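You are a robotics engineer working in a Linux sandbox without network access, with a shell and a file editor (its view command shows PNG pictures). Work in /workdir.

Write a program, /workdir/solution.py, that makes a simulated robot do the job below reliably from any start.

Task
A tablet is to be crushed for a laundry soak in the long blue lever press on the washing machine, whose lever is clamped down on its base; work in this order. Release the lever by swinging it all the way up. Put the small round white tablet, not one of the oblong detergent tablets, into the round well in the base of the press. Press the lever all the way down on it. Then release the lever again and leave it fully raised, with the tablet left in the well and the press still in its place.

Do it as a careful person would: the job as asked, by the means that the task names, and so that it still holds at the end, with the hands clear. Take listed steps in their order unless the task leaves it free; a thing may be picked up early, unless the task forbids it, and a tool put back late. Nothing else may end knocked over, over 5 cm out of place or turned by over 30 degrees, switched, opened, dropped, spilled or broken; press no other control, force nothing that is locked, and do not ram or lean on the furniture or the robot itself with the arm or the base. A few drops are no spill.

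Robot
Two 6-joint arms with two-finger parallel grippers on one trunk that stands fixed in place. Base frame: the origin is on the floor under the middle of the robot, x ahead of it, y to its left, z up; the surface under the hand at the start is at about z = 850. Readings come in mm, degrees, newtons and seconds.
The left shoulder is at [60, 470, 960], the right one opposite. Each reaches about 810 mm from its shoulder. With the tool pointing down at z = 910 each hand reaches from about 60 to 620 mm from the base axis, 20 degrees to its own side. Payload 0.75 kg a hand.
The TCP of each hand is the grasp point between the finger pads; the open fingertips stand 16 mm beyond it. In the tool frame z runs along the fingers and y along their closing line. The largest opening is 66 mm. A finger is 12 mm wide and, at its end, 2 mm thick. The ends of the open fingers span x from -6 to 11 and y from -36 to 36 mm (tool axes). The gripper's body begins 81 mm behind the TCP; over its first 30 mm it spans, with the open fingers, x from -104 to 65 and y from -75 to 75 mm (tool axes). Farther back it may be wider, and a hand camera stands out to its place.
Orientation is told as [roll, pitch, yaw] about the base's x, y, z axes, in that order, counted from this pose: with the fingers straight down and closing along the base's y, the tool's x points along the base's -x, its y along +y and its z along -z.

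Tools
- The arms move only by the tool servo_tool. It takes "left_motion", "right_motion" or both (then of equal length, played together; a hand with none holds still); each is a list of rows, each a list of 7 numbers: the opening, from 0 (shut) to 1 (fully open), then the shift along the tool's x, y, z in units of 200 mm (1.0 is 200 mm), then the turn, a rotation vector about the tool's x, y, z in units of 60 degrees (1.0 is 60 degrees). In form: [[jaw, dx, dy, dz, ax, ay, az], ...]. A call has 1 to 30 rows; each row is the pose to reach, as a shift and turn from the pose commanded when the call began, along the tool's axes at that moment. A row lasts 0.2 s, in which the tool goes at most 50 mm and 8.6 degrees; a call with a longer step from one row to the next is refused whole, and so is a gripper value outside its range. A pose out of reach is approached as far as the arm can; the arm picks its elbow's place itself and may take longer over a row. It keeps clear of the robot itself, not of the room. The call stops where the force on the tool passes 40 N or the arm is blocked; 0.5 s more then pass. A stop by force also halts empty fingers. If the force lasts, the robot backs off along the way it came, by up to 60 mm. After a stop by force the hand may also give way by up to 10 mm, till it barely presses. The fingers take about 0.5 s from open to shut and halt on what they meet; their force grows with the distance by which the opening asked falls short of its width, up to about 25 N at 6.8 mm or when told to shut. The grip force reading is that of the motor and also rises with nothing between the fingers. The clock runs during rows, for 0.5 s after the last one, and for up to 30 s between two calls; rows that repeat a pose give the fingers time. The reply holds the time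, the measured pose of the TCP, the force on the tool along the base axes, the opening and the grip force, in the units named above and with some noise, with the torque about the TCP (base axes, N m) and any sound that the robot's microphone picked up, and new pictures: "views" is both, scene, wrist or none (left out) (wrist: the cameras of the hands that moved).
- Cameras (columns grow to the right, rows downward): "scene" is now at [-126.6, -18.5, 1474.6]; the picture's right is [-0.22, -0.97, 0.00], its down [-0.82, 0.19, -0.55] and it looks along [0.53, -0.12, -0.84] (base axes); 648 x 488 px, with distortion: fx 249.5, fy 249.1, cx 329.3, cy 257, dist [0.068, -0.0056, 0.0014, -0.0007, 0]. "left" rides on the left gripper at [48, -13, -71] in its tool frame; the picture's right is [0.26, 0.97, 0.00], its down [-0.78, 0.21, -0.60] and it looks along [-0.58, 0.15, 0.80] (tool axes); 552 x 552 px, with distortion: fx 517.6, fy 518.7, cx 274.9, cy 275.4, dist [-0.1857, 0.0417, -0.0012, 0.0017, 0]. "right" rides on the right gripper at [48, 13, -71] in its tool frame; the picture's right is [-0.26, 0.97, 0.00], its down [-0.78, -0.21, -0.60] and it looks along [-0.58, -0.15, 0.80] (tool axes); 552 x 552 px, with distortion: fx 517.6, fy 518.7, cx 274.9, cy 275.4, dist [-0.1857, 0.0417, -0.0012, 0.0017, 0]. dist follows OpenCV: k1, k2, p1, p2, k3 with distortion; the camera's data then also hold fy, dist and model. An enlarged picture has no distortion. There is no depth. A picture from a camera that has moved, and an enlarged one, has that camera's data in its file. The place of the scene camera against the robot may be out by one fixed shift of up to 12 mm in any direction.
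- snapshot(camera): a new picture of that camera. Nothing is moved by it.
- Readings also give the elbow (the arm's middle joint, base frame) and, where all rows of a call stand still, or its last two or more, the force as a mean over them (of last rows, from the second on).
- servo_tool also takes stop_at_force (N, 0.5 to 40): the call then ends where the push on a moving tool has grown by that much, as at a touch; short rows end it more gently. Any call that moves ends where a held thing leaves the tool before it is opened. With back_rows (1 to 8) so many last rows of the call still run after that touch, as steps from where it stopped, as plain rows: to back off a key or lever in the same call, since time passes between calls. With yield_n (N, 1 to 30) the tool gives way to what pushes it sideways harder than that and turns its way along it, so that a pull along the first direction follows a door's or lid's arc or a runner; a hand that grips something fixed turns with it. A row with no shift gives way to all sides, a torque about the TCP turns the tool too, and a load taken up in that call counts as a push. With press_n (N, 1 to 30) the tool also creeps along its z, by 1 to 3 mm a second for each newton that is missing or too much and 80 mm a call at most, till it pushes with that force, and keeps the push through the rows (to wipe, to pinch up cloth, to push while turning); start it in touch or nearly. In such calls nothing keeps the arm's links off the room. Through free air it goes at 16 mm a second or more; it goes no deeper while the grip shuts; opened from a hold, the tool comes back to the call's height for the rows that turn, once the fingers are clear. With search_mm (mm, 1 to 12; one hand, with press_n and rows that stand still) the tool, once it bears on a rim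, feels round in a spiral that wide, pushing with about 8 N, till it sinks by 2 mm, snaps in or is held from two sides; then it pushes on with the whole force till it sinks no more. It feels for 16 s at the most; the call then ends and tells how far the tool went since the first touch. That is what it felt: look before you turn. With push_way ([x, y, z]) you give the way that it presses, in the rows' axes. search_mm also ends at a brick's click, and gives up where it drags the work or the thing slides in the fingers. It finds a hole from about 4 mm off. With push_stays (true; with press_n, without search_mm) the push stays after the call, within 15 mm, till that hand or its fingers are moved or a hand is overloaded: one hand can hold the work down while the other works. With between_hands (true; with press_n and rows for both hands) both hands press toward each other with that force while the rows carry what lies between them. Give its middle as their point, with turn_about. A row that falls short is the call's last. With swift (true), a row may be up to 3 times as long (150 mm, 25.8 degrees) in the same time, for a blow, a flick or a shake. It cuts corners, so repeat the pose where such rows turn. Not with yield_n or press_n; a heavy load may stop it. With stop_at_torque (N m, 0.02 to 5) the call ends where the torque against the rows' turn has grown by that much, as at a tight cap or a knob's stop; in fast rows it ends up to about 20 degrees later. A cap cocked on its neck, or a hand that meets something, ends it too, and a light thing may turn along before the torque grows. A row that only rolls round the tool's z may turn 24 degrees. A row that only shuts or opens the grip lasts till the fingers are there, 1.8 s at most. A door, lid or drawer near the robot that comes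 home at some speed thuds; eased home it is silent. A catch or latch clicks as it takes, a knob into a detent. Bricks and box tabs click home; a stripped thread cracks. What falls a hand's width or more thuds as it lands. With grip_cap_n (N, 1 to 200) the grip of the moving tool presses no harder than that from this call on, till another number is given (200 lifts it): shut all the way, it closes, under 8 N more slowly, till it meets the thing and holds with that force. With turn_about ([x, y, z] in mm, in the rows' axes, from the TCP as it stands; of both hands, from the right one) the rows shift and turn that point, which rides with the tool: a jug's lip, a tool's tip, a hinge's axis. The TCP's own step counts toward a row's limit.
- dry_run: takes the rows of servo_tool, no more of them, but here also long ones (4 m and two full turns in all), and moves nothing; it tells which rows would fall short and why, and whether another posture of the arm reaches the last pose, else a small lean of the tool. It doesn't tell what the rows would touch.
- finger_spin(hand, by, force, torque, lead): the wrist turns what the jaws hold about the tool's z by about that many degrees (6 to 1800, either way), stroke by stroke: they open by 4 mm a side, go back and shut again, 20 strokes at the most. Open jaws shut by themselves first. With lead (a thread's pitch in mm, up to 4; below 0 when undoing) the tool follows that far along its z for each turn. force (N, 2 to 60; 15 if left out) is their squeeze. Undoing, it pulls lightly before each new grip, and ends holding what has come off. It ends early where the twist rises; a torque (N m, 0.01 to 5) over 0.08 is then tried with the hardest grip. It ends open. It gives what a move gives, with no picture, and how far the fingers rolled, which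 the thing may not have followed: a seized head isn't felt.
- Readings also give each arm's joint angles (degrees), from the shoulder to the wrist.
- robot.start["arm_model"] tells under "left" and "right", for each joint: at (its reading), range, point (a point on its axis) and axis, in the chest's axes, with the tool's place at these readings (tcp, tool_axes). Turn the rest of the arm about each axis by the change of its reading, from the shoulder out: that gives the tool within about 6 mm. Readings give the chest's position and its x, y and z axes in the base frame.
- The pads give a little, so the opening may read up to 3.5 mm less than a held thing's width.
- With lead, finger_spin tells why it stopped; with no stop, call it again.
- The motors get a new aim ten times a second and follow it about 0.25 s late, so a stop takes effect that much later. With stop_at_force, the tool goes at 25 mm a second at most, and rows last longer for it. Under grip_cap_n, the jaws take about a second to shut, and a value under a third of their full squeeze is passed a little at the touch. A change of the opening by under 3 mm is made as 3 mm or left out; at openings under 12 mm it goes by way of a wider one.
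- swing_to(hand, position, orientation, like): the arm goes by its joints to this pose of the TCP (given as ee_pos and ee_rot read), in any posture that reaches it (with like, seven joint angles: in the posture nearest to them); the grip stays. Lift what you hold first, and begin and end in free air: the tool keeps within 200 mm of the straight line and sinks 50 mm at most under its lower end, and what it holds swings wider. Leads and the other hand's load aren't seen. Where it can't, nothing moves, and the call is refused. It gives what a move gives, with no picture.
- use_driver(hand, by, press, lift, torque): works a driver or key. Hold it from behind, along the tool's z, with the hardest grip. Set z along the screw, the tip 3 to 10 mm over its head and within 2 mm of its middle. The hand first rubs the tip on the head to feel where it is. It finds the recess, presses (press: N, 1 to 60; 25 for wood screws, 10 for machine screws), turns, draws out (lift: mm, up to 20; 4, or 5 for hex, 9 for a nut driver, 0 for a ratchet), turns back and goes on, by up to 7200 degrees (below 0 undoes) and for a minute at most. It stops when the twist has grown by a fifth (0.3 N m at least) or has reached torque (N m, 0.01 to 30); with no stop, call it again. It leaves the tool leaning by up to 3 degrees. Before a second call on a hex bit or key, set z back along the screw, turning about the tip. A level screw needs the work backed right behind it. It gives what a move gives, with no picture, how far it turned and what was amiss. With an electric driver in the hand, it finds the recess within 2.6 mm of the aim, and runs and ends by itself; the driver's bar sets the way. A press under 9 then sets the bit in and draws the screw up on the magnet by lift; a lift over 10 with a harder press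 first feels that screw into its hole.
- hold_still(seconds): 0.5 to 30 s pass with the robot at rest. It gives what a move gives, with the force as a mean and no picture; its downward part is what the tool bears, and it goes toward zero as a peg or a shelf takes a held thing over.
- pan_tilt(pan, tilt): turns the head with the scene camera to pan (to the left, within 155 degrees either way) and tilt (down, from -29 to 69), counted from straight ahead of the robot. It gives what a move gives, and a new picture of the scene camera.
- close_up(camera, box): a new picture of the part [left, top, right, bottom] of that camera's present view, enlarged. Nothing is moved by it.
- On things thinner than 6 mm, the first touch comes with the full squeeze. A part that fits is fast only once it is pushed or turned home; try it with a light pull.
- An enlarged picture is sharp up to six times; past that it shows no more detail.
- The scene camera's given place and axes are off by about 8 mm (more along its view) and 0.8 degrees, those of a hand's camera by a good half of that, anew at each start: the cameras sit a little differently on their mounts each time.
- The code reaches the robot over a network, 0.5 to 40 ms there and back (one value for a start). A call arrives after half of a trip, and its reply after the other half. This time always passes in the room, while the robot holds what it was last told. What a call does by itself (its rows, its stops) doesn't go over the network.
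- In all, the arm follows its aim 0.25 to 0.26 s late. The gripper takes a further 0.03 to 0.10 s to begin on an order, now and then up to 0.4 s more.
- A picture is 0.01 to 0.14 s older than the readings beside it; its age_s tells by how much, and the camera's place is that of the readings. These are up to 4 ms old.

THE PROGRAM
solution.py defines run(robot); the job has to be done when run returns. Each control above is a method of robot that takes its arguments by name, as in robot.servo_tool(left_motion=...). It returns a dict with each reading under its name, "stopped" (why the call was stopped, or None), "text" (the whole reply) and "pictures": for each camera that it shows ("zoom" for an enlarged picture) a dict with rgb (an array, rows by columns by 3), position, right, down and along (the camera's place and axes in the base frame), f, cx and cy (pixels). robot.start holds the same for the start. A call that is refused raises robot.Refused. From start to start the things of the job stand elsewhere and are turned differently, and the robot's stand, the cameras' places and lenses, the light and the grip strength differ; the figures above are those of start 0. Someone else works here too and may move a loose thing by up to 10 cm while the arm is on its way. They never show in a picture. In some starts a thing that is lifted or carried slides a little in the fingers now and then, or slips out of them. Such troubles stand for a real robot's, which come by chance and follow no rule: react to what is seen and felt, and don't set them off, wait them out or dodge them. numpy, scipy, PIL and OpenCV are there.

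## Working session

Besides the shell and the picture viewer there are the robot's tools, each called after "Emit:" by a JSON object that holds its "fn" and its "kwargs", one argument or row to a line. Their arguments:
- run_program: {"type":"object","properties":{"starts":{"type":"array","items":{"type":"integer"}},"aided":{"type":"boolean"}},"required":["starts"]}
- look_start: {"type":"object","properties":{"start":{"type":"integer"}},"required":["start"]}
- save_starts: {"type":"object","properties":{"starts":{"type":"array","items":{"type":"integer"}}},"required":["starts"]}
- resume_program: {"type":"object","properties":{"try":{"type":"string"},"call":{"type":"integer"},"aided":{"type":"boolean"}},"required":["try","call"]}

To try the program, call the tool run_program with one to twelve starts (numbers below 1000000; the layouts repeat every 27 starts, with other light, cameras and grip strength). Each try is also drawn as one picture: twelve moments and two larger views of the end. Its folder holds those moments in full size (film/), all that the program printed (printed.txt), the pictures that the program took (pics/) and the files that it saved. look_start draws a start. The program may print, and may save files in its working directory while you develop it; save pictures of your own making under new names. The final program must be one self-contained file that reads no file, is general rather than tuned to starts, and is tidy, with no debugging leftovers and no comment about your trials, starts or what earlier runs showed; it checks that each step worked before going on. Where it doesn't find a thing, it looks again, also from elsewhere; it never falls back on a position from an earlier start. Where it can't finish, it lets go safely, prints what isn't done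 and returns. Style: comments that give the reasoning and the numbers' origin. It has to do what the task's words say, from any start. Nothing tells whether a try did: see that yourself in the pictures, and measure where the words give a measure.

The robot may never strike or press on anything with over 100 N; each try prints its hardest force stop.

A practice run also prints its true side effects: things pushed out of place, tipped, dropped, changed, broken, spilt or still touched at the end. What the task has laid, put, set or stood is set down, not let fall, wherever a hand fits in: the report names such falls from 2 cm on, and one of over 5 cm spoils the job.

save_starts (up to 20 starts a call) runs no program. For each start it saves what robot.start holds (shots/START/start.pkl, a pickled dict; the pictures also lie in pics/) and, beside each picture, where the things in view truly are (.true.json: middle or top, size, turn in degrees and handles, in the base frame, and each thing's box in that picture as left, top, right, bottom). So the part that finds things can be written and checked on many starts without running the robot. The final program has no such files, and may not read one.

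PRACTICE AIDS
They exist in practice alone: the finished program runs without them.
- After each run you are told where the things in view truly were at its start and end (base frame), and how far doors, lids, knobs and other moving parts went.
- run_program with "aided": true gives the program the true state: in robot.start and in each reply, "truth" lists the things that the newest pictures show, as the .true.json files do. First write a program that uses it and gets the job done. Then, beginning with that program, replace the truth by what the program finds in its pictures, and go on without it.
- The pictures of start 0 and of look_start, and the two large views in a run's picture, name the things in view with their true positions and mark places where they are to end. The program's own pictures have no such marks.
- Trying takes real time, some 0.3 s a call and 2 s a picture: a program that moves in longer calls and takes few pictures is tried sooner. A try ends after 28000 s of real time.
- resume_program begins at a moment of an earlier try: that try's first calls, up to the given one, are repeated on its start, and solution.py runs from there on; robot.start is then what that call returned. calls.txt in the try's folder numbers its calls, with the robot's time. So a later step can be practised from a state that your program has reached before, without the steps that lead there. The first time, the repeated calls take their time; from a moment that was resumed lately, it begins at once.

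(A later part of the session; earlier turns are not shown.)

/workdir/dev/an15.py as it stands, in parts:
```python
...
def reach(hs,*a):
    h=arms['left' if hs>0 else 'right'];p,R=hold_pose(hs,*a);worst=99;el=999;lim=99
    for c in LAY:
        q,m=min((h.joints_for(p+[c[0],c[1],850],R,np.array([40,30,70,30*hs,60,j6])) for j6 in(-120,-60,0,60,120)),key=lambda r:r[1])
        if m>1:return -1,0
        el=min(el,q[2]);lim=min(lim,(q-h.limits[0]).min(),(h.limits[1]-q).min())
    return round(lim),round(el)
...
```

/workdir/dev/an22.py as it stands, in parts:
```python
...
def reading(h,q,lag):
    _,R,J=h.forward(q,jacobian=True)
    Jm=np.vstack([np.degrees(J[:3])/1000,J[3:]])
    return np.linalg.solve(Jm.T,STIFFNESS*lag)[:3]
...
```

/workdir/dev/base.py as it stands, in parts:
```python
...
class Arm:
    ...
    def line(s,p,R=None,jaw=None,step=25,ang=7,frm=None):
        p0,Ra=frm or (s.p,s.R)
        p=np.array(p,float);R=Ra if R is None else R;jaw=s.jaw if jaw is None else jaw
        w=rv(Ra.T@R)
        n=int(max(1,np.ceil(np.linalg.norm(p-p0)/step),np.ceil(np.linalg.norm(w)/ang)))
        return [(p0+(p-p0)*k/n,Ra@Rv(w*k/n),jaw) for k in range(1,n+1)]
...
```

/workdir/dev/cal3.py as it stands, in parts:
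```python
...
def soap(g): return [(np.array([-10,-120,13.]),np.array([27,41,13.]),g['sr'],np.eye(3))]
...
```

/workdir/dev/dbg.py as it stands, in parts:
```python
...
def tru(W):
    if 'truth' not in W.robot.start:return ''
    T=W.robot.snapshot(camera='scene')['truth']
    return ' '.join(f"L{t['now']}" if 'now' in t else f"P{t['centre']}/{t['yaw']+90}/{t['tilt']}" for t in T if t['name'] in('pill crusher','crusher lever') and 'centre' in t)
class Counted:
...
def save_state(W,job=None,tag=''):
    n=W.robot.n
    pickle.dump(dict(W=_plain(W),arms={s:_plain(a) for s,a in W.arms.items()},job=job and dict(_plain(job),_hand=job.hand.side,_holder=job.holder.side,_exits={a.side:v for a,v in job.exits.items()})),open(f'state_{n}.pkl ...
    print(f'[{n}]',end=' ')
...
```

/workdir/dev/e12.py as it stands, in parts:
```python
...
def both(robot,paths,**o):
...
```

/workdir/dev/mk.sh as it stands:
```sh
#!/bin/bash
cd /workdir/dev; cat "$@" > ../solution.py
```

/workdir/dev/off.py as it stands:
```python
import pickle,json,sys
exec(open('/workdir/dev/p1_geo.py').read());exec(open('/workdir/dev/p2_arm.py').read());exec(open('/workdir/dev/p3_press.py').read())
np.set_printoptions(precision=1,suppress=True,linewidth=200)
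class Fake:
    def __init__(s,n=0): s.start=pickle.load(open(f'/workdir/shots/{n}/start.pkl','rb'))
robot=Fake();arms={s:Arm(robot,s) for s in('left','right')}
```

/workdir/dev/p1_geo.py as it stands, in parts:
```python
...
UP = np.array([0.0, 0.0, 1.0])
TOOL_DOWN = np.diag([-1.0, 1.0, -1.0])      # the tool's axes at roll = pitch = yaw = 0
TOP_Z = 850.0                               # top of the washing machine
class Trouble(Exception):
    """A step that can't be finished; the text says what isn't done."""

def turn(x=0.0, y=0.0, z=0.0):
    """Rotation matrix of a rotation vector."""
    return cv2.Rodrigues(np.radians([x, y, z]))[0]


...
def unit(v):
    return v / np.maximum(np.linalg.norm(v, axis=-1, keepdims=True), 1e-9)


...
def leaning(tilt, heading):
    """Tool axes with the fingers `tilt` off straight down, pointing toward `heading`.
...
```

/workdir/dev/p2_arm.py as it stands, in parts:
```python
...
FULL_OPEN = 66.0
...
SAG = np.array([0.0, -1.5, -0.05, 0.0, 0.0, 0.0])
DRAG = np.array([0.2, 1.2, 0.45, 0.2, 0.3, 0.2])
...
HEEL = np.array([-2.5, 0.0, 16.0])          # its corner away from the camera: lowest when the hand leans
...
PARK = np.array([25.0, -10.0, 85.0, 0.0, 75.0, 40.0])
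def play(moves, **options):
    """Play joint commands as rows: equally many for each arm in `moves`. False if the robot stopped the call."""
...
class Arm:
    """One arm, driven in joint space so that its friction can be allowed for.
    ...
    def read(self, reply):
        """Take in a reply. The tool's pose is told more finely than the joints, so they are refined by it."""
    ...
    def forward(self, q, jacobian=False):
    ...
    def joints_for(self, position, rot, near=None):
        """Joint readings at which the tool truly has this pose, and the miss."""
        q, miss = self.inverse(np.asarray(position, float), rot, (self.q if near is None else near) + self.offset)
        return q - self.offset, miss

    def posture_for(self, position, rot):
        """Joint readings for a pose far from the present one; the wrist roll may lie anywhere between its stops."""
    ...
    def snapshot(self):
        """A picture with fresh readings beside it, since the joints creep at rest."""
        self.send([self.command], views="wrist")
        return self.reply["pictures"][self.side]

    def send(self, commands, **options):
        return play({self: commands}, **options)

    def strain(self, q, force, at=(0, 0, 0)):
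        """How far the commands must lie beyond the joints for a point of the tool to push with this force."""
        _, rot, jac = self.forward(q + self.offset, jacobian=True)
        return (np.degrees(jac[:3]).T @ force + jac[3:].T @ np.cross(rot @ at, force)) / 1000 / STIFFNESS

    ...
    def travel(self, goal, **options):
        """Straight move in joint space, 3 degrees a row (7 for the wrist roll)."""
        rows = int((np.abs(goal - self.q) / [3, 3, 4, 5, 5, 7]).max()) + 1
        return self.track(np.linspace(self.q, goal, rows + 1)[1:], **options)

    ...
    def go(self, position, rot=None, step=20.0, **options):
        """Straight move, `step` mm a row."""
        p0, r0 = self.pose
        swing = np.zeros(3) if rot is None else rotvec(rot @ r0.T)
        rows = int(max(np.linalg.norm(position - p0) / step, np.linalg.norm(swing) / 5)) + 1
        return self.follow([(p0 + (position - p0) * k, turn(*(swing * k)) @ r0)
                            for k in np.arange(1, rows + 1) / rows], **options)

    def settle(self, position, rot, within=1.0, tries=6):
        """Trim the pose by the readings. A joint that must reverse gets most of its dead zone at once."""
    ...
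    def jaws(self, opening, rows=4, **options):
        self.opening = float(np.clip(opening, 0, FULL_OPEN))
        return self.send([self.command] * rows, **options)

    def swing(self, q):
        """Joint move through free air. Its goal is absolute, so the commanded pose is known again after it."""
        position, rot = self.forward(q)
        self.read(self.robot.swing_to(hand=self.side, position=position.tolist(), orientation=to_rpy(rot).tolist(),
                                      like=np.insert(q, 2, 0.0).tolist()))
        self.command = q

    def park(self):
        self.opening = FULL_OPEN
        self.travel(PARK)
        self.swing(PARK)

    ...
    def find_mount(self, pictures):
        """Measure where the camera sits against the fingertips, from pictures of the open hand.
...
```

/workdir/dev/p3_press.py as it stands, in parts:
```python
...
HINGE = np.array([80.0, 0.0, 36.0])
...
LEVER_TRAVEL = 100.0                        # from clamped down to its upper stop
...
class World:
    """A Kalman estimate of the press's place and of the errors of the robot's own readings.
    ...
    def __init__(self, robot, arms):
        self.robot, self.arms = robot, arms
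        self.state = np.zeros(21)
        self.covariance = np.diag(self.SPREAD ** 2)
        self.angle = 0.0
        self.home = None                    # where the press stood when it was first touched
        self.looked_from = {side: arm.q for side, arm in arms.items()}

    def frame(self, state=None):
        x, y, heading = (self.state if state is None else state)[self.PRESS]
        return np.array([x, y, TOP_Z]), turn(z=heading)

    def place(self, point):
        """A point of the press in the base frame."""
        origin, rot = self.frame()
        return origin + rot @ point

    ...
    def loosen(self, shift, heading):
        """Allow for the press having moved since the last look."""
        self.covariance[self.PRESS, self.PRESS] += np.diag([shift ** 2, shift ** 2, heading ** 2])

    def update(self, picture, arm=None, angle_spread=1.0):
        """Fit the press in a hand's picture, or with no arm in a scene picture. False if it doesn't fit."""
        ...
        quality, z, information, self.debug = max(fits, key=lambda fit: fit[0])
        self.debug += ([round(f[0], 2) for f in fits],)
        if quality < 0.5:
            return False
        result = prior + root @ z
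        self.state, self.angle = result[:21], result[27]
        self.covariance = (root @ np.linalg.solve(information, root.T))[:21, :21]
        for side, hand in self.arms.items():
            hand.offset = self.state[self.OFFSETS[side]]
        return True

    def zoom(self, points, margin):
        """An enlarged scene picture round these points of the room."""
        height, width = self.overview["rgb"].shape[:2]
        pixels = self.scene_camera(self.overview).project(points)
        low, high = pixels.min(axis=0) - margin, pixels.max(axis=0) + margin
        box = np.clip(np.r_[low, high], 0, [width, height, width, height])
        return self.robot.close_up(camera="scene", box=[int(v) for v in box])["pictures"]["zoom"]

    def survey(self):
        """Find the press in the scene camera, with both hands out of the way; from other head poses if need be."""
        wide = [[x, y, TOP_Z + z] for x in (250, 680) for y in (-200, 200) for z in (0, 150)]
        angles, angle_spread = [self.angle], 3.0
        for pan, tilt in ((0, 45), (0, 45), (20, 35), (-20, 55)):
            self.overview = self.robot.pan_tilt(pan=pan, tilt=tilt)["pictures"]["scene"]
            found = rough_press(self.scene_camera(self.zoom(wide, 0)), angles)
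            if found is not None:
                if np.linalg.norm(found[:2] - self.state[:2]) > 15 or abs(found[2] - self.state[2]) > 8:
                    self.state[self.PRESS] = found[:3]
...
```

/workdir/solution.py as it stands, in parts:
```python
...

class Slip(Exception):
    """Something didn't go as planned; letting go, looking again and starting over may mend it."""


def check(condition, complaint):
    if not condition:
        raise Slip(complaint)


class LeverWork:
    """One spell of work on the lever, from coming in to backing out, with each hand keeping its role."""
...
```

```bash
cd /workdir/dev; cp p4_lever.py p4_old3.py; cat > p4_lever.py <<'E'


# ------------------------------------------------------------------ the lever
# The press weighs 4 N and stands loose, and its hinge is stiff. So one hand
# pinches the lever's end from the sides while the other pins the base down.

GRIP = np.array([-176.0, 0.0, 1.0])         # from the hinge of the lowered lever: mid-thickness, 14 mm from its end
PAD = np.array([2.7, 0.0, 5.0])             # middle of the finger pads, in tool axes
BASE_TOP = 12.0
WEIGHT, SLIDING = 4.0, 0.35                 # of the press, in newtons, and its friction on the machine
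# Newtons with which the fingertip pins the base between strokes, and at most:
# friction shows in the force reading, and the robot stops a call at 40.
RESTING, MOST_DOWN = 14.0, 27.0
# The lever is worked in strokes of so many degrees, during which the hand also
# pitches between these tilts, its pads turning on the lever. Shoulder and
# elbow then move the way in which their friction doesn't add to the reading.
STROKE, TILTS = 14.0, np.array([58.0, 80.0])
# Stages of a swing: the angle at which each ends, and where the other hand
# pins the base (x, distance from the middle line, tilt, heading, roll). A hold
# lies as far from the edge that the press would tip over as leaves 10 mm
# between the hands. Only the left hand has room to hold under a low lever,
# because of the soap.
RAISING = [(25, (-62, 13, 49, 105, 90)), (57, (-58, 27, 40, 102, 40)), (LEVER_TRAVEL, (-58, 16, 38, 80, 0))]
LOWERING = [(55, (-4, 24, 38, 70, 0)), (0, (7, 29, 40, 90, 55))]


class LeverWork:
    """One spell of work on the lever, from coming in to backing out, with each hand keeping its role."""

    def __init__(self, world, goal, force):
        self.world, self.goal, self.force = world, goal, force
        self.way = 1 if goal > 0 else -1
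        _, side, self.hold = self.stage()
        self.holder = world.arms[side]
        self.hand = world.arms["right" if side == "left" else "left"]
        self.spot = GRIP - [0, 0, 2 * self.way]             # the pads creep some 4 mm in a stroke
        self.gripping = self.pinning = False
        self.exits = {}                     # the pose by which each hand came in

    def stage(self):
        """The angle to work toward, the holding hand and its hold, for the stage that the lever is in."""
        world, way = self.world, self.way
        stages = RAISING if way > 0 else LOWERING
        end, hold = next((s for s in stages if way * (s[0] - world.angle) > 5), stages[-1])
        # With the press left of the middle, the raised lever is out of the right hand's reach.
        high = hold in (RAISING[-1][1], LOWERING[0][1])
        side = "right" if high and world.home[1] > 15 else "left"
        # Aiming past a stop makes sure of it: pads and base creep by up to 5 degrees' worth in a stroke.
        return end + way * (PAST_STOP[way > 0] if end == self.goal else 2), side, hold

    def hold_pose(self, back=0.0, up=0.0):
        x, y, tilt, heading, roll = self.hold
        sign = self.holder.sign
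        rot = self.world.frame()[1] @ leaning(tilt, -sign * heading) @ turn(z=sign * roll)
        return self.world.place([x, sign * y, BASE_TOP + up]) - rot @ (HEEL + [0, 0, back]), rot

    def lever_axes(self, angle, tilt):
        """Tool axes for the lever: camera underneath, and high up twisted toward its own shoulder for reach."""
        twist = self.hand.sign * np.interp(angle, [50, 100], [0, 25])
        return self.world.frame()[1] @ turn(y=angle) @ turn(x=twist) @ turn(y=-angle - tilt) @ TOOL_DOWN

    def lever_pose(self, tilt, back=0.0):
        rot = self.lever_axes(self.world.angle, tilt)
        return self.world.place(HINGE + turn(y=self.world.angle) @ self.spot) - rot @ (PAD + [0, 0, back]), rot

    def tilts(self):
        """First and last tilt of a stroke: low down less, to keep the camera off the machine, high up more, for reach."""
        lowest = self.world.angle - STROKE * (self.way < 0)
        return (TILTS + np.interp(lowest, [0, 8, 50, 62], [-8, 0, 0, 8]))[::self.way]

    def come_in(self):
        world, hand, holder = self.world, self.hand, self.holder
        self.exits[holder] = world.side_view(holder)
        check(holder.travel(holder.posture_for(*self.exits[holder])), "the way to the press is blocked")
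        world.loosen(3, 1)
        world.look(holder, angle_spread=4)
        # Above the front of the press, 60 mm clear of the lever at any angle.
        self.exits[hand] = world.place([-150, 50 * hand.sign, 150]), world.frame()[1] @ turn(y=-8) @ TOOL_DOWN
        check(hand.travel(hand.posture_for(*self.exits[hand])), "the way to the lever is blocked")
        world.look(hand)

    def face_lever(self):
        """Stand off the lever's end with open jaws, and see where it is. A low lever is seen best from above."""
        self.hand.opening = FULL_OPEN
        tilt = 38 if self.world.angle < 24 else self.tilts()[0]
        check(self.hand.go(*self.lever_pose(tilt, back=50)), "the way to the lever is blocked")
        self.world.look(self.hand, angle_spread=3)

    def face_base(self, back):
        self.holder.opening = FULL_OPEN     # shut, the fingers fill the picture
        check(self.holder.go(*self.hold_pose(back)), "the way to the base is blocked")
        self.world.look(self.holder)

    def pin(self):
        holder = self.holder
        self.face_base(42)
        self.world.touch()
        holder.jaws(0, rows=2)
        self.pinning = True
        check(holder.go(*self.hold_pose(up=6), step=10), "the way to the base is blocked")
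        holder.settle(*self.hold_pose(up=6), within=1.5)
        check(holder.go(*self.hold_pose(up=-2), step=4), "the base was met too early")
        holder.send([holder.q + SAG + holder.strain(holder.q, -RESTING * UP, HEEL)] * 2)
        check(abs(self.fingertip()[2] - TOP_Z - BASE_TOP) < 6, "the fingertip isn't on the base")

    def unpin(self):
        holder = self.holder
        if self.pinning:
            self.pinning = False
            holder.send([holder.q + SAG] * 2)
            holder.go(holder.pose[0] + 8 * UP)
            holder.go(holder.pose[0] - 70 * holder.pose[1][:, 2])

    def recentre(self):
        """The base creeps under the fingertip in a stroke. Slide it back to its place, if it is 5 mm off."""
        world, holder = self.world, self.holder
        way = np.r_[(world.home - world.state[World.PRESS])[:2], 0]
        if np.linalg.norm(way) < 5:
            return
        way, tip = unit(way) * min(np.linalg.norm(way), 25), self.fingertip()
        goal = holder.joints_for(holder.pose[0] + way, holder.pose[1])[0]
        lag = SAG + np.clip(4 * (goal - holder.q), -DRAG, DRAG)
        force = -11 * UP + SLIDING * (11 + WEIGHT) * unit(way)
        commands = np.linspace(holder.q, goal, 3 + int(np.linalg.norm(way) / 5))[1:] + lag + holder.strain(goal, force, HEEL)
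        undisturbed = holder.send([*commands, commands[-1]])
        holder.send([holder.q + SAG + holder.strain(holder.q, -RESTING * UP, HEEL)] * 2)
        world.state[:2] += (self.fingertip() - tip)[:2]
        world.loosen(3, 1)
        print('  drag',way[:2],(self.fingertip() - tip),tru(world))
        check(undisturbed, "the press wouldn't slide")
        self.face_lever()

    def pinch(self):
        hand, pose = self.hand, self.lever_pose(self.tilts()[0])
        hand.opening, self.gripping = 46, True              # 8 mm either side of the lever
        check(hand.go(*pose, step=10), "the fingers met the lever")
        hand.settle(*pose, within=1.2)
        hand.jaws(0)
        check(25 < hand.width < 35, "the lever isn't between the fingers")

    def let_go(self):
        hand = self.hand
        if self.gripping:
            self.gripping = False
            hand.jaws(50)
            hand.go(hand.pose[0] - 50 * hand.pose[1][:, 2])

    def back_out(self):
        self.let_go()
        self.unpin()
        if self.hand in self.exits:
            self.hand.go(*self.exits[self.hand])
            self.hand.park()
        if self.holder in self.exits:
            self.holder.opening = FULL_OPEN
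            self.holder.go(*self.exits[self.holder])

    def fingertip(self):
        position, rot = self.holder.pose
        return position + rot @ HEEL

    def grip(self):
        """Where the pads are about the hinge: the lever's angle, their radius, their distance from its plane."""
        position, rot = self.hand.pose
        x, y, z = (position + rot @ PAD - self.world.place(HINGE)) @ self.world.frame()[1]
        return np.degrees(np.arctan2(z, -x) - self.spot[2] / -self.spot[0]), np.hypot(x, z), y

    def stroke(self, aim):
        """One call: take up the force, move the lever to `aim`, ease off.

        The wrist never rests under load, since at rest the joints' friction
        can show in the force reading in any direction.
        """
        world, hand, holder, way = self.world, self.hand, self.holder, self.way
        centre, (first, radius, aside), rot = world.place(HINGE), self.grip(), world.frame()[1]
        pinned, tip = holder.q, self.fingertip()
        start, end = self.tilts()
        # Rows: 3 to load, 6 to move, 3 to unload, and one to come to rest.
        rows, knots = np.arange(1, 14), [0, 3, 9, 12]
        angles = np.interp(rows, knots, [first, first, aim, aim])
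        tilts = np.interp(rows, knots, [start, start + 2.5 * way, end - 2.5 * way, end])
        loads = np.interp(rows, knots, [0, 1, 1, 0])
        # Held off its middle line, the press turns by some 2 degrees a stroke unless the hand steers it back.
        astray = world.state[world.PRESS] - world.home
        veer = -np.clip(astray[1] + np.radians(astray[2]) * (HINGE[0] - radius * np.cos(np.radians(aim))), -2, 2)
        q, lag, commands, holds = hand.q, hand.command - hand.q - SAG, [], []
        for angle, tilt, load, steer in zip(angles, tilts, loads, np.minimum(rows / 4, 1)):
            spoke = turn(y=angle) @ [-radius, aside + veer * steer, self.spot[2]]
            axes = turn(z=-np.clip(astray[2], -4, 4) * steer) @ self.lever_axes(angle, tilt)
            ahead, miss = hand.joints_for(centre + rot @ spoke - axes @ PAD, axes, q)
            check(miss < 8, "the lever is out of reach")
            push, pressing = self.forces(angle, HINGE + spoke, load)
            lag, q = np.clip(lag + 10 * (ahead - q), -DRAG, DRAG), ahead
            commands.append(q + SAG + lag + hand.strain(q, push, PAD))
            holds.append(pinned + SAG + holder.strain(pinned, pressing, HEEL))
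        undisturbed = play({hand: commands, holder: holds})
        world.state[:2] += (self.fingertip() - tip)[:2]     # the press goes with the fingertip
        world.loosen(5, 2)
        reached = self.grip()[0]
        world.angle = np.clip(reached - 1.5 * way, 0, LEVER_TRAVEL)         # less the pads' creep
        print(f'f{self.force:.0f} {first:.0f}>{aim:.0f} {np.round(self.grip())} w{hand.width:.0f} H{np.round(self.fingertip()-tip)}',tru(world))
        check(undisturbed, "a stroke was stopped")
        check(self.fingertip()[2] > tip[2] - 5, "the fingertip slid off the base")
        if way * (self.goal - aim) > 0:     # the arm gives about 1.1 N for each degree that the lever stays behind
            self.force = np.clip(self.force + 1.1 * way * (aim - reached), 3, 30)

    def forces(self, angle, pads, load):
        """The forces with which the two hands are to push, at this share of the lever's load."""
        way, (x, y, *_), rot = self.way, self.hold, self.world.frame()[1]
        # A lever that is pulled down tips and drags the press; leaning on the hinge offsets both.
        lean = np.interp(angle, [0, 30, 100], [0, 0.3, 0.6]) if way < 0 else np.interp(angle, [70, 95], [0, 0.3])
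        push = self.force * turn(y=angle) @ [lean, 0, way]
        # The hold balances the moment about the base's far end, or about the machine's edge under its near end.
        edge = 100 if way > 0 else -80
        tipping = way * np.cross(pads - [edge, 0, 0], push)[1] - WEIGHT * abs(edge)
        down = np.clip(max(tipping / abs(edge - x) + 2, 1.4 * abs(push[0])), 16, MOST_DOWN)
        borne = down + WEIGHT - push[2]
        # Off the middle line it also rolls the press; a side pull keeps the base's load within 20 mm of that line.
        push[1] = -self.holder.sign * np.clip((y * down - 20 * borne) / pads[2], 0, 6)
        # The fingertip pushes back only with what the machine's top doesn't take, or it would skid.
        back = -way * np.clip(abs(push[0]) - (SLIDING if way > 0 else 0.22) * borne, 0, 0.45 * down) * rot[:, 0]
        # Along its reach the holding arm is stiff anyhow; 5 N outward keep that part of its reading near zero.
        across = unit(np.cross(UP, self.fingertip() - self.holder.shoulder))
        pressing = -down * UP + (back @ across) * across + 5 * (way > 0) * np.cross(across, UP)
        return load * rot @ push, load * pressing - (1 - load) * RESTING * UP

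    def work(self):
        """Stroke by stroke until the lever was pushed home (True) or the hands must change roles (False)."""
        world, way = self.world, self.way
        self.come_in()
        aim = world.angle
        for _ in range(14):
            if not self.pinning:
                self.face_base(80)
            self.face_lever()
            end, side, hold = self.stage()
            if side != self.holder.side:
                return False
            if hold != self.hold:
                self.unpin()
                self.hold = hold
                self.face_base(80)
            if not self.pinning:
                self.pin()
            self.recentre()
            if way * (aim - self.goal) > PAST_STOP[way > 0] - 2 and abs(self.goal - world.angle) < 3:
                return True
            self.pinch()
            aim = world.angle + way * min(STROKE, way * (end - world.angle))
            self.stroke(aim)
            self.let_go()
            # Only the holding hand sees the base of a high lever, and only when it has let go.
            if world.angle > 50:
                self.unpin()
        raise Slip("the lever hardly moves")

PAST_STOP = (4.0, 8.0)
E
python3 - <<'E'
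s=open('/workdir/dev/p1_geo.py').read()
s=s.replace('''def turn(x=0.0''','''class Slip(Exception):
    """Something didn't go as planned; letting go, looking again and starting over may mend it."""


def check(condition, complaint):
    if not condition:
        raise Slip(complaint)


def turn(x=0.0''',1)
open('/workdir/dev/p1_geo.py','w').write(s)
s=open('/workdir/dev/p3_press.py').read()
s=s.replace('''        self.home = None                    # where the press stood when it was first touched
''','''        self.home, self.touched = None, False               # where the press stood until it was first touched
''')
s=s.replace('''            hand.offset = self.state[self.OFFSETS[side]]
        return True
''','''            hand.offset = self.state[self.OFFSETS[side]]
        if not self.touched:
            self.home = self.state[self.PRESS].copy()
        return True

    def look(self, arm, angle_spread=1.0):
        """Refine the estimate by a hand's picture; a second one is fitted more freely."""
        if not self.update(arm.snapshot(), arm, angle_spread):
            self.loosen(8, 3)
            check(self.update(arm.snapshot(), arm, 2 * angle_spread), "the press isn't where it was")

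    def touch(self):
        self.touched = True

    def side_view(self, arm):
        """A hand's pose that has base and lever in one picture, from 330 mm. It tells the lever's angle best."""
        rot = self.frame()[1] @ leaning(88, -arm.sign * 65)
        eye = self.place([25, 0, 80]) - 330 * rot @ arm.mount.axes[:, 2]
        return eye - rot @ arm.mount.position, rot
''')
open('/workdir/dev/p3_press.py','w').write(s)
s=open('/workdir/dev/dbg.py').read()
s=s.replace('''f"P{t['centre']}/{t['yaw']+90}/{t['tilt']}"''','''f"P{t['centre'][0]:.0f},{t['centre'][1]:.0f}/{t['yaw']+90:.0f}{'/T'+str(t['tilt']) if t['tilt'] else ''}"''')
open('/workdir/dev/dbg.py','w').write(s)
E
cat > an25.py <<'E'
exec(open('/workdir/dev/off.py').read())
W=World(robot,arms)
for c in[(383,0),(400,-50),(490,-50),(490,3),(401,50),(470,56)]:
    W.state[:2]=c
    for s,a in arms.items():
        p,R=W.side_view(a);print(c,s,p-W.place([0,0,0]),a.posture_for(p,R))
for a in arms.values():print(a.forward(PARK)[0])
E
python3 an25.py
```

```text
(383, 0) left [-20.  187.5 229.1] [  24.9  -11.   137.9  -56.2  -50.8 -138.4]
(383, 0) right [ -19.9 -187.6  228.2] [  24.9  -10.9  138.   -56.1  -50.9 -138.5]
(400, -50) left [-20.  187.5 229.1] [  32.7   -4.   130.3  -48.4  -45.4 -142.9]
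(400, -50) right [ -19.9 -187.6  228.2] [  12.3  -10.9  137.9  -67.   -59.7 -132.7]
(490, -50) left [-20.  187.5 229.1] [  25.     9.1  113.4  -59.3  -48.4 -133.5]
(490, -50) right [ -19.9 -187.6  228.2] [   9.     4.4  120.   -70.9  -61.3 -128.8]
(490, 3) left [-20.  187.5 229.1] [  16.8    6.   117.7  -65.4  -55.  -130.8]
(490, 3) right [ -19.9 -187.6  228.2] [  17.8    6.4  117.3  -64.6  -54.3 -131.3]
(401, 50) left [-20.  187.5 229.1] [  12.3  -10.8  137.7  -67.1  -59.7 -132.5]
(401, 50) right [ -19.9 -187.6  228.2] [  32.6   -3.8  130.2  -48.5  -45.6 -143. ]
(470, 56) left [-20.  187.5 229.1] [   8.5    0.9  124.4  -70.8  -62.  -129.5]
(470, 56) right [ -19.9 -187.6  228.2] [  27.2    6.6  116.9  -56.3  -47.4 -136.2]
[ 419.1  302.6 1170.5]
[ 419.2 -302.5 1170.4]
```

```bash
cd /workdir/dev; python3 - <<'E'
s=open('p3_press.py').read()
s=s.replace("rot = self.frame()[1] @ leaning(88, -arm.sign * 65)","rot = self.frame()[1] @ leaning(24, -arm.sign * 55) @ turn(z=180)")
open('p3_press.py','w').write(s)
s=open('p4_lever.py').read()
old=s[s.index("        self.exits[holder] = world.side_view(holder)"):s.index("    def face_lever")]
s=s.replace(old,'''        self.exits[hand] = world.side_view(hand)
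        check(hand.travel(hand.posture_for(*self.exits[hand])), "the way to the lever is blocked")
        world.loosen(3, 1)
        world.look(hand, angle_spread=4)
        position, rot = self.hold_pose(back=80)
        self.exits[holder] = position + [0, 80 * holder.sign, 60], rot
        check(holder.travel(holder.posture_for(*self.exits[holder])), "the way to the base is blocked")

''')
old=s[s.index("        if self.hand in self.exits:"):s.index("    def fingertip")]
s=s.replace(old,'''        if self.holder in self.exits:
            self.holder.go(self.exits[self.holder][0])
            self.holder.park()
        if self.hand in self.exits:
            self.hand.opening = FULL_OPEN
            self.hand.go(*self.exits[self.hand])

''')
s=s.replace("PAST_STOP = (4.0, 8.0)\n",'''PAST_STOP = (4.0, 8.0)


def swing_lever(world, goal, force):
    """Swing the lever to one of its stops and see that it is there. Returns the force that it took."""
    for _ in range(8):
        job = LeverWork(world, goal, force)
        try:
            try:
                pushed_home = job.work()
            finally:
                job.back_out()
                force = job.force
            world.look(job.hand, angle_spread=4)
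            print(f'side view {world.angle:.1f} {world.state[:3]-world.home}',tru(world))
            job.hand.park()
            if pushed_home and abs(world.angle - goal) < 1.5:
                return force
        except Slip as slip:
            print(f"lever: {slip}; looking again")
            job.hand.park()
            world.survey()
    raise Trouble(f"the lever stands at {world.angle:.0f} degrees instead of {goal:.0f}")
''')
open('p4_lever.py','w').write(s)
E
python3 an25.py
cat > e17.py <<'E'
def run(robot):
    robot=Counted(robot)
    arms={s:Arm(robot,s) for s in('left','right')};W=World(robot,arms)
    for s,a in arms.items():
        a.swing(PARK);a.find_mount([robot.start['pictures'][s],a.snapshot()])
    W.survey()
    W.f=swing_lever(W,100,16);save_state(W);print('UP')
    W.f=swing_lever(W,0,W.f);save_state(W)
E
./mk.sh p1_geo.py p2_arm.py p3_press.py p4_lever.py dbg.py e17.py
```

```text
(383, 0) left [-126.4  149.1  199.3] [ 59.5 -11.7 108.2  -2.1  59.6   5.1]
(383, 0) right [-126.  -148.5  199.7] [ 59.5 -11.6 108.   -2.1  59.7   5.1]
(400, -50) left [-126.4  149.1  199.3] [61.2 -2.  97.8 -2.9 60.4  7.1]
(400, -50) right [-126.  -148.5  199.7] [ 50.8 -17.5 113.6   2.   60.   -4.9]
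(490, -50) left [-126.4  149.1  199.3] [49.8  7.7 85.7  2.4 62.8 -5.9]
(490, -50) right [-126.  -148.5  199.7] [ 38.5  -5.5 101.6   7.6  61.  -18.9]
(490, 3) left [-126.4  149.1  199.3] [ 44.4   0.3  95.1   4.9  61.2 -12.2]
(490, 3) right [-126.  -148.5  199.7] [ 45.1   1.2  93.9   4.6  61.4 -11.3]
(401, 50) left [-126.4  149.1  199.3] [ 50.6 -17.5 113.7   2.1  60.   -5.1]
(401, 50) right [-126.  -148.5  199.7] [61.1 -1.9 97.5 -2.8 60.5  6.9]
(470, 56) left [-126.4  149.1  199.3] [ 39.9  -9.2 105.6   7.   60.5 -17.3]
(470, 56) right [-126.  -148.5  199.7] [52.6  6.3 87.5  1.1 62.3 -2.7]
[ 419.1  302.6 1170.5]
[ 419.2 -302.5 1170.4]
```

```bash
cd /workdir/dev; sed -i 's/leaning(24, -arm.sign \* 55)/leaning(24, -arm.sign * 75)/' p3_press.py; python3 an25.py | head -4; ./mk.sh p1_geo.py p2_arm.py p3_press.py p4_lever.py dbg.py e17.py
```

```text
(383, 0) left [-66.3 191.9 199.3] [ 40.3  -9.2 105.7  14.9  64.2 -39. ]
(383, 0) right [ -66.1 -191.2  199.7] [ 40.3  -9.1 105.5  14.9  64.3 -38.9]
(400, -50) left [-66.3 191.9 199.3] [ 44.7  -0.5  96.   13.2  64.1 -34. ]
(400, -50) right [ -66.1 -191.2  199.7] [ 30.7 -12.  108.4  17.9  67.  -49. ]
```

Emit:
{"fn": "run_program", "kwargs": {
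  "starts": [8,24],
  "aided": true
}}

```text
start 8: the program crashed; ended at 828 s after 600 calls; force stops 1, the hardest at 40 N; side effects: none; picture: runs/037_start8/film.png
truly, at the start (base frame, mm): crusher lever middle [487.0, 3.0, 885.0], turned to 0.0 degrees (shut -100.0, open 0.0); tablet middle [480.0, -117.0, 879.0], turned 90.0 degrees; pill crusher top [520.0, 3.0, 863.0], turned -90.0 degrees; gall soap bar middle [480.0, -117.0, 863.0], turned 90.0 degrees; button middle [500.0, 103.0, 852.0], turned 90.0 degrees; pill crusher middle [490.0, 3.0, 872.0], turned -90.0 degrees; washing machine program dial middle [349.0, -115.0, 776.0], turned to -0.0 degrees (shut 0.0, open 315.0); washing machine soap drawer middle [440.0, 66.0, 770.0], slid to 0.0 (shut 0.0, open 200.0); tumble dryer start button middle [337.0, 255.0, 760.0], slid to -0.0 (shut 0.0, open 2.0); washing machine power button middle [357.0, -270.0, 760.0], slid to -0.0 (shut 0.0, open 2.0)
truly, at the end (base frame, mm): crusher lever middle [541.0, 27.0, 962.0], turned to -67.2 degrees (shut -100.0, open 0.0); tablet middle [480.0, -117.0, 879.0], turned 90.0 degrees; pill crusher top [526.0, 19.0, 863.0], turned -60.0 degrees; pill crusher middle [500.0, 4.0, 872.0], turned -60.0 degrees; gall soap bar middle [480.0, -117.0, 863.0], turned 90.0 degrees; button middle [500.0, 103.0, 852.0], turned 90.0 degrees; bottle cap middle [750.0, 23.0, 1063.0], turned -90.0 degrees; dosing cup middle [650.0, 143.0, 880.0], turned 90.0 degrees; laundry liquid bottle middle [750.0, 23.0, 959.0], turned -90.0 degrees; washing machine soap drawer middle [440.0, 66.0, 770.0], slid to 0.0 (shut 0.0, open 200.0); washing machine program dial middle [349.0, -115.0, 776.0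], turned to -0.0 degrees (shut 0.0, open 315.0); cleaning cloth middle [518.0, 352.0, 853.0], its own corners [[629.0, 238.0, 854.0], [634.0, 455.0, 853.0], [414.0, 462.0, 854.0], [409.0, 244.0, 853.0]], 100% lying open; detergent tablet middle [749.0, -167.0, 861.0], turned 108.0 degrees; tablet tub middle [770.0, -197.0, 872.0], turned 90.0 degrees; detergent tablet middle [749.0, -227.0, 861.0], turned 102.0 degrees; detergent tablet middle [791.0, -167.0, 861.0], turned 96.0 degrees
truly, parts that move: crusher lever turns from -100 (shut) to 0 (open) degrees: 0 at the start, -67.3 to 0 on the way, -67.2 at the end; washing machine program dial turns from 0 (shut) to 315 (open) degrees: -0 at the start, -0 to -0 on the way, -0 at the end; washing machine soap drawer slides from 0 (shut) to 200 (open) mm: 0 at the start, 0 to 0 on the way, 0 at the end; tumble dryer start button slides from 0 (shut) to 2 (open) mm: -0 at the start, -0 to -0 on the way, -0 at the end; washing machine power button slides from 0 (shut) to 2 (open) mm: -0 at the start, -0 to -0 on the way, -0 at the end; tumble dryer power button slides from 0 (shut) to 2 (open) mm: -0 at the start, -0 to -0 on the way, -0 at the end; tumble dryer program dial turns from 0 (shut) to 315 (open) degrees: -0 at the start, -0 to -0 on the way, -0 at the end; washing machine start button slides from 0 (shut) to 2 (open) mm: -0 at the start, -0 to -0 on the way, -0 at the end
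w26 H[-0.  1. -0.] L-65.7 P504,3/18
[518]   drag [-11.9  -5.6] [-21.5  -6.4   0.1] L-65.3 P483,-3/18
f19 67>81 [ 80. 173.  -4.] w26 H[ 1.  2. -0.] L-65.9 P503,4/22
[546]   drag [-10.3  -6.3] [-20.2  -7.   -0.1] L-65.2 P483,-3/22
f20 67>81 [ 80. 174.  -4.] w26 H[-1.  2.  0.] L-66.4 P501,6/27
[573]   drag [-7.3 -6.9] [-12.4  -9.2   0.2] L-66.0 P488,-3/27
f20 68>82 [ 82. 180.  -1.] w25 H[-1.  0. -0.] L-67.3 P500,3/30
Traceback (most recent call last):
  File "solution.py", line 946, in swing_lever
    pushed_home = job.work()
  File "solution.py", line 914, in work
    self.face_base(80)
    ~~~~~~~~~~~~~~^^^^
  File "solution.py", line 771, in face_base
    check(self.holder.go(*self.hold_pose(back)), "the way to the base is blocked")
          ~~~~~~~~~~~~~~^^^^^^^^^^^^^^^^^^^^^^^
  File "solution.py", line 298, in go
    return self.follow([(p0 + (position - p0) * k, turn(*(swing * k)) @ r0)
           ~~~~~~~~~~~^^^^^^^^^^^^^^^^^^^^^^^^^^^^^^^^^^^^^^^^^^^^^^^^^^^^^
  File "solution.py", line 275, in follow
    raise Trouble(f"the {self.side} hand can't reach {np.round(position)}")
<run_path>.Trouble: the left hand can't reach [398.  39. 939.]

During handling of the above exception, another exception occurred:

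Traceback (most recent call last):
  File "solution.py", line 1029, in run
    W.f=swing_lever(W,100,16);save_state(W);print('UP')
        ~~~~~~~~~~~^^^^^^^^^^
  File "solution.py", line 948, in swing_lever
    job.back_out()
    ~~~~~~~~~~~~^^
  File "solution.py", line 836, in back_out
    self.hand.go(*self.exits[self.hand])
    ~~~~~~~~~~~~^^^^^^^^^^^^^^^^^^^^^^^^
  File "solution.py", line 298, in go
    return self.follow([(p0 + (position - p0) * k, turn(*(swing * k)) @ r0)
           ~~~~~~~~~~~^^^^^^^^^^^^^^^^^^^^^^^^^^^^^^^^^^^^^^^^^^^^^^^^^^^^^
  File "solution.py", line 275, in follow
    raise Trouble(f"the {self.side} hand can't reach {np.round(position)}")
<run_path>.Trouble: the right hand can't reach [ 486.  -42. 1062.]

start 24: the program crashed; ended at 305 s after 221 calls; force stops 0; side effects: pill crusher is still touched; picture: runs/037_start24/film.png
truly, at the start (base frame, mm): crusher lever middle [380.0, 0.0, 885.0], turned to 0.0 degrees (shut -100.0, open 0.0); tablet middle [373.0, -120.0, 879.0], turned 90.0 degrees; pill crusher top [413.0, 0.0, 863.0], turned -90.0 degrees; gall soap bar middle [373.0, -120.0, 863.0], turned 90.0 degrees; pill crusher middle [383.0, 0.0, 872.0], turned -90.0 degrees; button middle [393.0, 100.0, 852.0], turned 90.0 degrees; bottle cap middle [643.0, 20.0, 1063.0], turned -90.0 degrees; dosing cup middle [543.0, 140.0, 880.0], turned 90.0 degrees; washing machine program dial middle [299.0, -65.0, 776.0], turned to -0.0 degrees (shut 0.0, open 315.0); washing machine soap drawer middle [390.0, 116.0, 770.0], slid to 0.0 (shut 0.0, open 200.0); sponge middle [500.0, -280.0, 866.0]; washing machine power button middle [307.0, -220.0, 760.0], slid to -0.0 (shut 0.0, open 2.0); laundry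 liquid bottle middle [643.0, 20.0, 959.0], turned -90.0 degrees
truly, at the end (base frame, mm): crusher lever middle [475.0, 7.0, 968.0], turned to -100.0 degrees (shut -100.0, open 0.0); tablet middle [373.0, -120.0, 879.0], turned 90.0 degrees; pill crusher top [411.0, 3.0, 863.0], turned -86.0 degrees; pill crusher middle [381.0, 1.0, 872.0], turned -86.0 degrees; button middle [393.0, 100.0, 852.0], turned 90.0 degrees; washing machine soap drawer middle [390.0, 116.0, 770.0], slid to 0.0 (shut 0.0, open 200.0); gall soap bar middle [373.0, -120.0, 863.0], turned 90.0 degrees; washing machine program dial middle [299.0, -65.0, 776.0], turned to -0.0 degrees (shut 0.0, open 315.0); dosing cup middle [543.0, 140.0, 880.0], turned 90.0 degrees; bottle cap middle [643.0, 20.0, 1063.0], turned -90.0 degrees; laundry liquid bottle middle [643.0, 20.0, 959.0], turned -90.0 degrees; sponge middle [500.0, -280.0, 866.0]; tablet tub middle [663.0, -200.0, 872.0], turned 90.0 degrees; detergent tablet middle [684.0, -170.0, 861.0], turned 96.0 degrees; cleaning cloth middle [468.0, 402.0, 853.0], its own corners [[579.0, 288.0, 854.0], [584.0, 505.0, 853.0], [364.0, 512.0, 854.0], [359.0, 294.0, 853.0]], 100% lying open; spray bottle trigger middle [750.0, -263.0, 1075.0], turned to -0.0 degrees (shut 0.0, open 20.0)
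truly, parts that move: crusher lever turns from -100 (shut) to 0 (open) degrees: 0 at the start, -100 to 0 on the way, -100 at the end; washing machine program dial turns from 0 (shut) to 315 (open) degrees: -0 at the start, -0 to -0 on the way, -0 at the end; washing machine soap drawer slides from 0 (shut) to 200 (open) mm: 0 at the start, 0 to 0 on the way, 0 at the end; washing machine power button slides from 0 (shut) to 2 (open) mm: -0 at the start, -0 to -0 on the way, -0 at the end; tumble dryer start button slides from 0 (shut) to 2 (open) mm: -0 at the start, -0 to -0 on the way, -0 at the end; washing machine start button slides from 0 (shut) to 2 (open) mm: -0 at the start, -0 to -0 on the way, -0 at the end; spray bottle trigger turns from 0 (shut) to 20 (open) degrees: -0 at the start, -0 to -0 on the way, -0 at the end; washing machine door turns from 0 (shut) to 130 (open) degrees: 0 at the start, 0 to 0 on the way, 0 at the end
  return self.send(commands + commands[-1:], **options)
           ~~~~~~~~~^^^^^^^^^^^^^^^^^^^^^^^^^^^^^^^^^^^^^
  File "solution.py", line 262, in send
    return play({self: commands}, **options)
  File "solution.py", line 157, in play
    reply = arms[0].robot.servo_tool(**motions, **options)
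  File "solution.py", line 1000, in g
    out=f(**a);s.n+=1;return out
           ~~~~~~~~~~~~^^
Refused: row 1 steps farther than a row can; nothing moved

During handling of the above exception, another exception occurred:

Traceback (most recent call last):
  File "solution.py", line 1030, in run
    W.f=swing_lever(W,0,W.f);save_state(W)
        ~~~~~~~~~~~^^^^^^^^^
  File "solution.py", line 948, in swing_lever
    job.back_out()
    ~~~~~~~~~~~~^^
  File "solution.py", line 829, in back_out
    self.let_go()
    ~~~~~~~~~~~^^
  File "solution.py", line 826, in let_go
    hand.go(hand.pose[0] - 50 * hand.pose[1][:, 2])
    ~~~~~~~^^^^^^^^^^^^^^^^^^^^^^^^^^^^^^^^^^^^^^^^
  File "solution.py", line 298, in go
    return self.follow([(p0 + (position - p0) * k, turn(*(swing * k)) @ r0)
           ~~~~~~~~~~~^^^^^^^^^^^^^^^^^^^^^^^^^^^^^^^^^^^^^^^^^^^^^^^^^^^^^
  File "solution.py", line 277, in follow
    return self.track(path[1:], **options)
           ~~~~~~~~~~^^^^^^^^^^^^^^^^^^^^^
  File "solution.py", line 291, in track
    return self.send(commands + commands[-1:], **options)
           ~~~~~~~~~^^^^^^^^^^^^^^^^^^^^^^^^^^^^^^^^^^^^^
  File "solution.py", line 262, in send
    return play({self: commands}, **options)
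  File "solution.py", line 157, in play
    reply = arms[0].robot.servo_tool(**motions, **options)
  File "solution.py", line 1000, in g
    out=f(**a);s.n+=1;return out
Refused: row 1 steps farther than a row can; nothing moved
```

```bash
cd /workdir; grep -v '^  File\|^    \|^Trace\|^$\|^During' runs/037_start8/printed.txt | cut -c1-150; echo; grep -v '^  File\|^    \|^Trace\|^$\|^During' runs/037_start24/printed.txt | cut -c1-150; grep -n 'File "solution' runs/037_start24/printed.txt | head -8; tail -5 runs/037_start24/calls.txt | cut -c1-250
```

```text
  1s q0.99 z1 a-0.4 [479.5   0.3  -0.6];[14] f16 0>14 [ 12. 175.  -3.] w30 H[-1.  1.  0.] L-11.1 P490,4/1
stopped in row 10 (right hand): the held thing left the tool; the commanded pose is now the measured one
f18 11>25 [ 34. 177.  -4.] w0 H[ 1. -0.  0.] L-17.3 P493,5/2
lever: a stroke was stopped; looking again
  7s q0.73 z1 a28.9 [495.4   8.7   1.6];[65]   drag [-3.2 -5.2] [-11.1  -9.8   0.2] L-16.7 P488,2/2
stopped in row 9 (right hand): the held thing left the tool; the commanded pose is now the measured one
f18 17>27 [ 32. 177.  -3.] w0 H[1. 0. 0.] L-19.5 P490,1/2
lever: a stroke was stopped; looking again
  14s q1.00 z2 a27.0 [494.    6.6   1.9];[109] f18 19>27 [ 27. 176.  -1.] w29 H[ 1. -0.  0.] L-25.3 P491,1/1
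[131] stopped in row 8 (right hand): the held thing left the tool; the commanded pose is now the measured one
f18 26>40 [ 45. 174. -15.] w0 H[-0. -2.  0.] L-25.9 P493,-1/3
lever: a stroke was stopped; looking again
  23s q0.92 z0 a42.9 [497.1   6.    3.1];[164] stopped in row 6 (right hand): the held thing left the tool; the commanded pose is now the measured one
f18 26>40 [ 42. 176. -11.] w0 H[-1. -1. -0.] L-24.9 P492,-2/3
lever: a stroke was stopped; looking again
  28s q0.93 z0 a42.9 [497.6   6.4   3.6];[198]   drag [-4.9 -2.2] [-11.1  -3.9   0.2] L-23.5 P482,-6/4
stopped in row 7 (right hand): the held thing left the tool; the commanded pose is now the measured one
f18 23>37 [ 40. 177.  -9.] w0 H[ 0. -1.  0.] L-23.8 P482,-7/4
lever: a stroke was stopped; looking again
  34s q0.80 z2 a43.4 [487.8   2.7   4.3];[240]   drag [5.2 2.8] [ 7.9  6.8 -0.4] L-22.5 P490,-2/3
f18 22>36 [ 35. 178.  -1.] w30 H[2. 2. 0.] L-32.9 P492,-1/3
  drag [-5.1 -3.8] [-12.8  -6.3   0. ] L-32.4 P480,-6/4
f20 32>46 [ 48. 177.  -2.] w27 H[0. 1. 0.] L-43.3 P482,-5/4
  drag [6.3 0.3] [ 8.1  3.6 -0.4] L-42.9 P489,-2/4
f18 42>56 [ 55. 172.  -1.] w29 H[1. 0. 0.] L-51.1 P500,-4/4/T1
[304]   drag [-12.4  -0.2] [-18.5  -0.6   0.1] L-50.5 P481,-4/4
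f20 49>59 [ 59. 171.  -1.] w29 H[-1. -1.  0.] L-55.0 P490,-6/5/T1
[335] stopped in row 5 (right hand): the force on the tool passed its limit at 40 N (the readings are from after the stop); the commanded pose is now 
f20 55>69 [ 57. 175.  -1.] w29 H[-0. -0.  0.] L-55.9 P491,-7/5
lever: a stroke was stopped; looking again
  52s q0.99 z1 a56.9 [497.5   2.9   5.7];[369]   drag [-5.2  2.3] [-10.8   3.3  -0.2] L-55.7 P480,-4/5
f20 55>69 [ 71. 176.  -4.] w25 H[-3. -2. -0.] L-61.2 P491,-8/6
[400]   drag [-5.2  3.6] [-9.1  4.9 -0.1] L-60.8 P482,-4/5
f18 61>75 [ 75. 172.  -4.] w26 H[-2.  0. -0.] L-62.5 P505,-5/8
[430]   drag [-17.2   0.3] [-23.8  -0.3   0.2] L-62.1 P482,-5/8
f18 64>77 [ 77. 173.  -3.] w25 H[-1.  1.  0.] L-62.8 P503,-3/11
[457]   drag [-13.1  -0.6] [-20.6  -1.3  -0.1] L-62.4 P482,-4/11
f18 64>78 [ 78. 171.  -5.] w27 H[-1.  1. -0.] L-64.7 P507,-1/15
[483]   drag [-16.1  -2. ] [-23.9  -1.6  -0.1] L-64.3 P482,-2/14
f18 66>80 [ 79. 175.  -5.] w26 H[-0.  1. -0.] L-65.7 P504,3/18
[518]   drag [-11.9  -5.6] [-21.5  -6.4   0.1] L-65.3 P483,-3/18
f19 67>81 [ 80. 173.  -4.] w26 H[ 1.  2. -0.] L-65.9 P503,4/22
[546]   drag [-10.3  -6.3] [-20.2  -7.   -0.1] L-65.2 P483,-3/22
f20 67>81 [ 80. 174.  -4.] w26 H[-1.  2.  0.] L-66.4 P501,6/27
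[573]   drag [-7.3 -6.9] [-12.4  -9.2   0.2] L-66.0 P488,-3/27
f20 68>82 [ 82. 180.  -1.] w25 H[-1.  0. -0.] L-67.3 P500,3/30
<run_path>.Trouble: the left hand can't reach [398.  39. 939.]
<run_path>.Trouble: the right hand can't reach [ 486.  -42. 1062.]

  1s q0.95 z4 a-0.6 [380.7  11.1  -0.3];[14] f16 0>14 [ 15. 176.  -1.] w29 H[ 1.  1. -0.] L-16.0 P384,2/2
  drag [-5.2 -1.4] [-13.9  -0.6  -0.1] L-15.6 P377,2/2
f15 15>27 [ 27. 174.  -3.] w30 H[-0.  1.  0.] L-26.5 P381,1/2
[54] f15 26>40 [ 39. 176.  -0.] w30 H[-0. -0.  0.] L-40.4 P380,0/2
f16 40>54 [ 53. 174.  -1.] w30 H[0. 0. 0.] L-53.2 P381,1/3
[87] f17 53>67 [ 66. 174.  -1.] w30 H[-1. -0.  0.] L-65.1 P385,2/5
[113]   18l q0.59 z1 a65.4 [381.6   6.8   6.3];f18 65>79 [ 79. 175.  -3.] w31 H[-0.  1.  0.] L-78.5 P386,2/5
[134] f18 79>93 [ 93. 176.  -5.] w29 H[0. 1. 0.] L-91.6 P387,3/4
  22l BAD q0.30 z1 a91.4 [383.3   7.8   6.6]
  23l q0.60 z0 a91.4 [384.6   7.1   5.2];[158] f18 92>106 [102. 176.  -5.] w29 H[ 9.  6. -0.] L-100.0 P397,8/3
[180]   drag [-8.7 -8.1] [-13.7  -8.6  -0.1] L-100.0 P381,0/4
side view 100.9 [-3.7  3.   3.4] L-100.0 P381,0/4
[203] UP
  32l BAD q0.27 z3 a100.0 [379.2   6.9   4.5]
[211] Traceback (most recent call last):
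Refused: row 1 steps farther than a row can; nothing moved
Refused: row 1 steps farther than a row can; nothing moved
16:  File "solution.py", line 946, in swing_lever
18:  File "solution.py", line 928, in work
21:  File "solution.py", line 816, in pinch
24:  File "solution.py", line 298, in go
29:  File "solution.py", line 277, in follow
32:  File "solution.py", line 291, in track
35:  File "solution.py", line 262, in send
37:  File "solution.py", line 157, in play
215 300.6 s servo_tool
216 301.6 s servo_tool
217 302.9 s servo_tool
218 303.8 s servo_tool
219 305.4 s servo_tool
```

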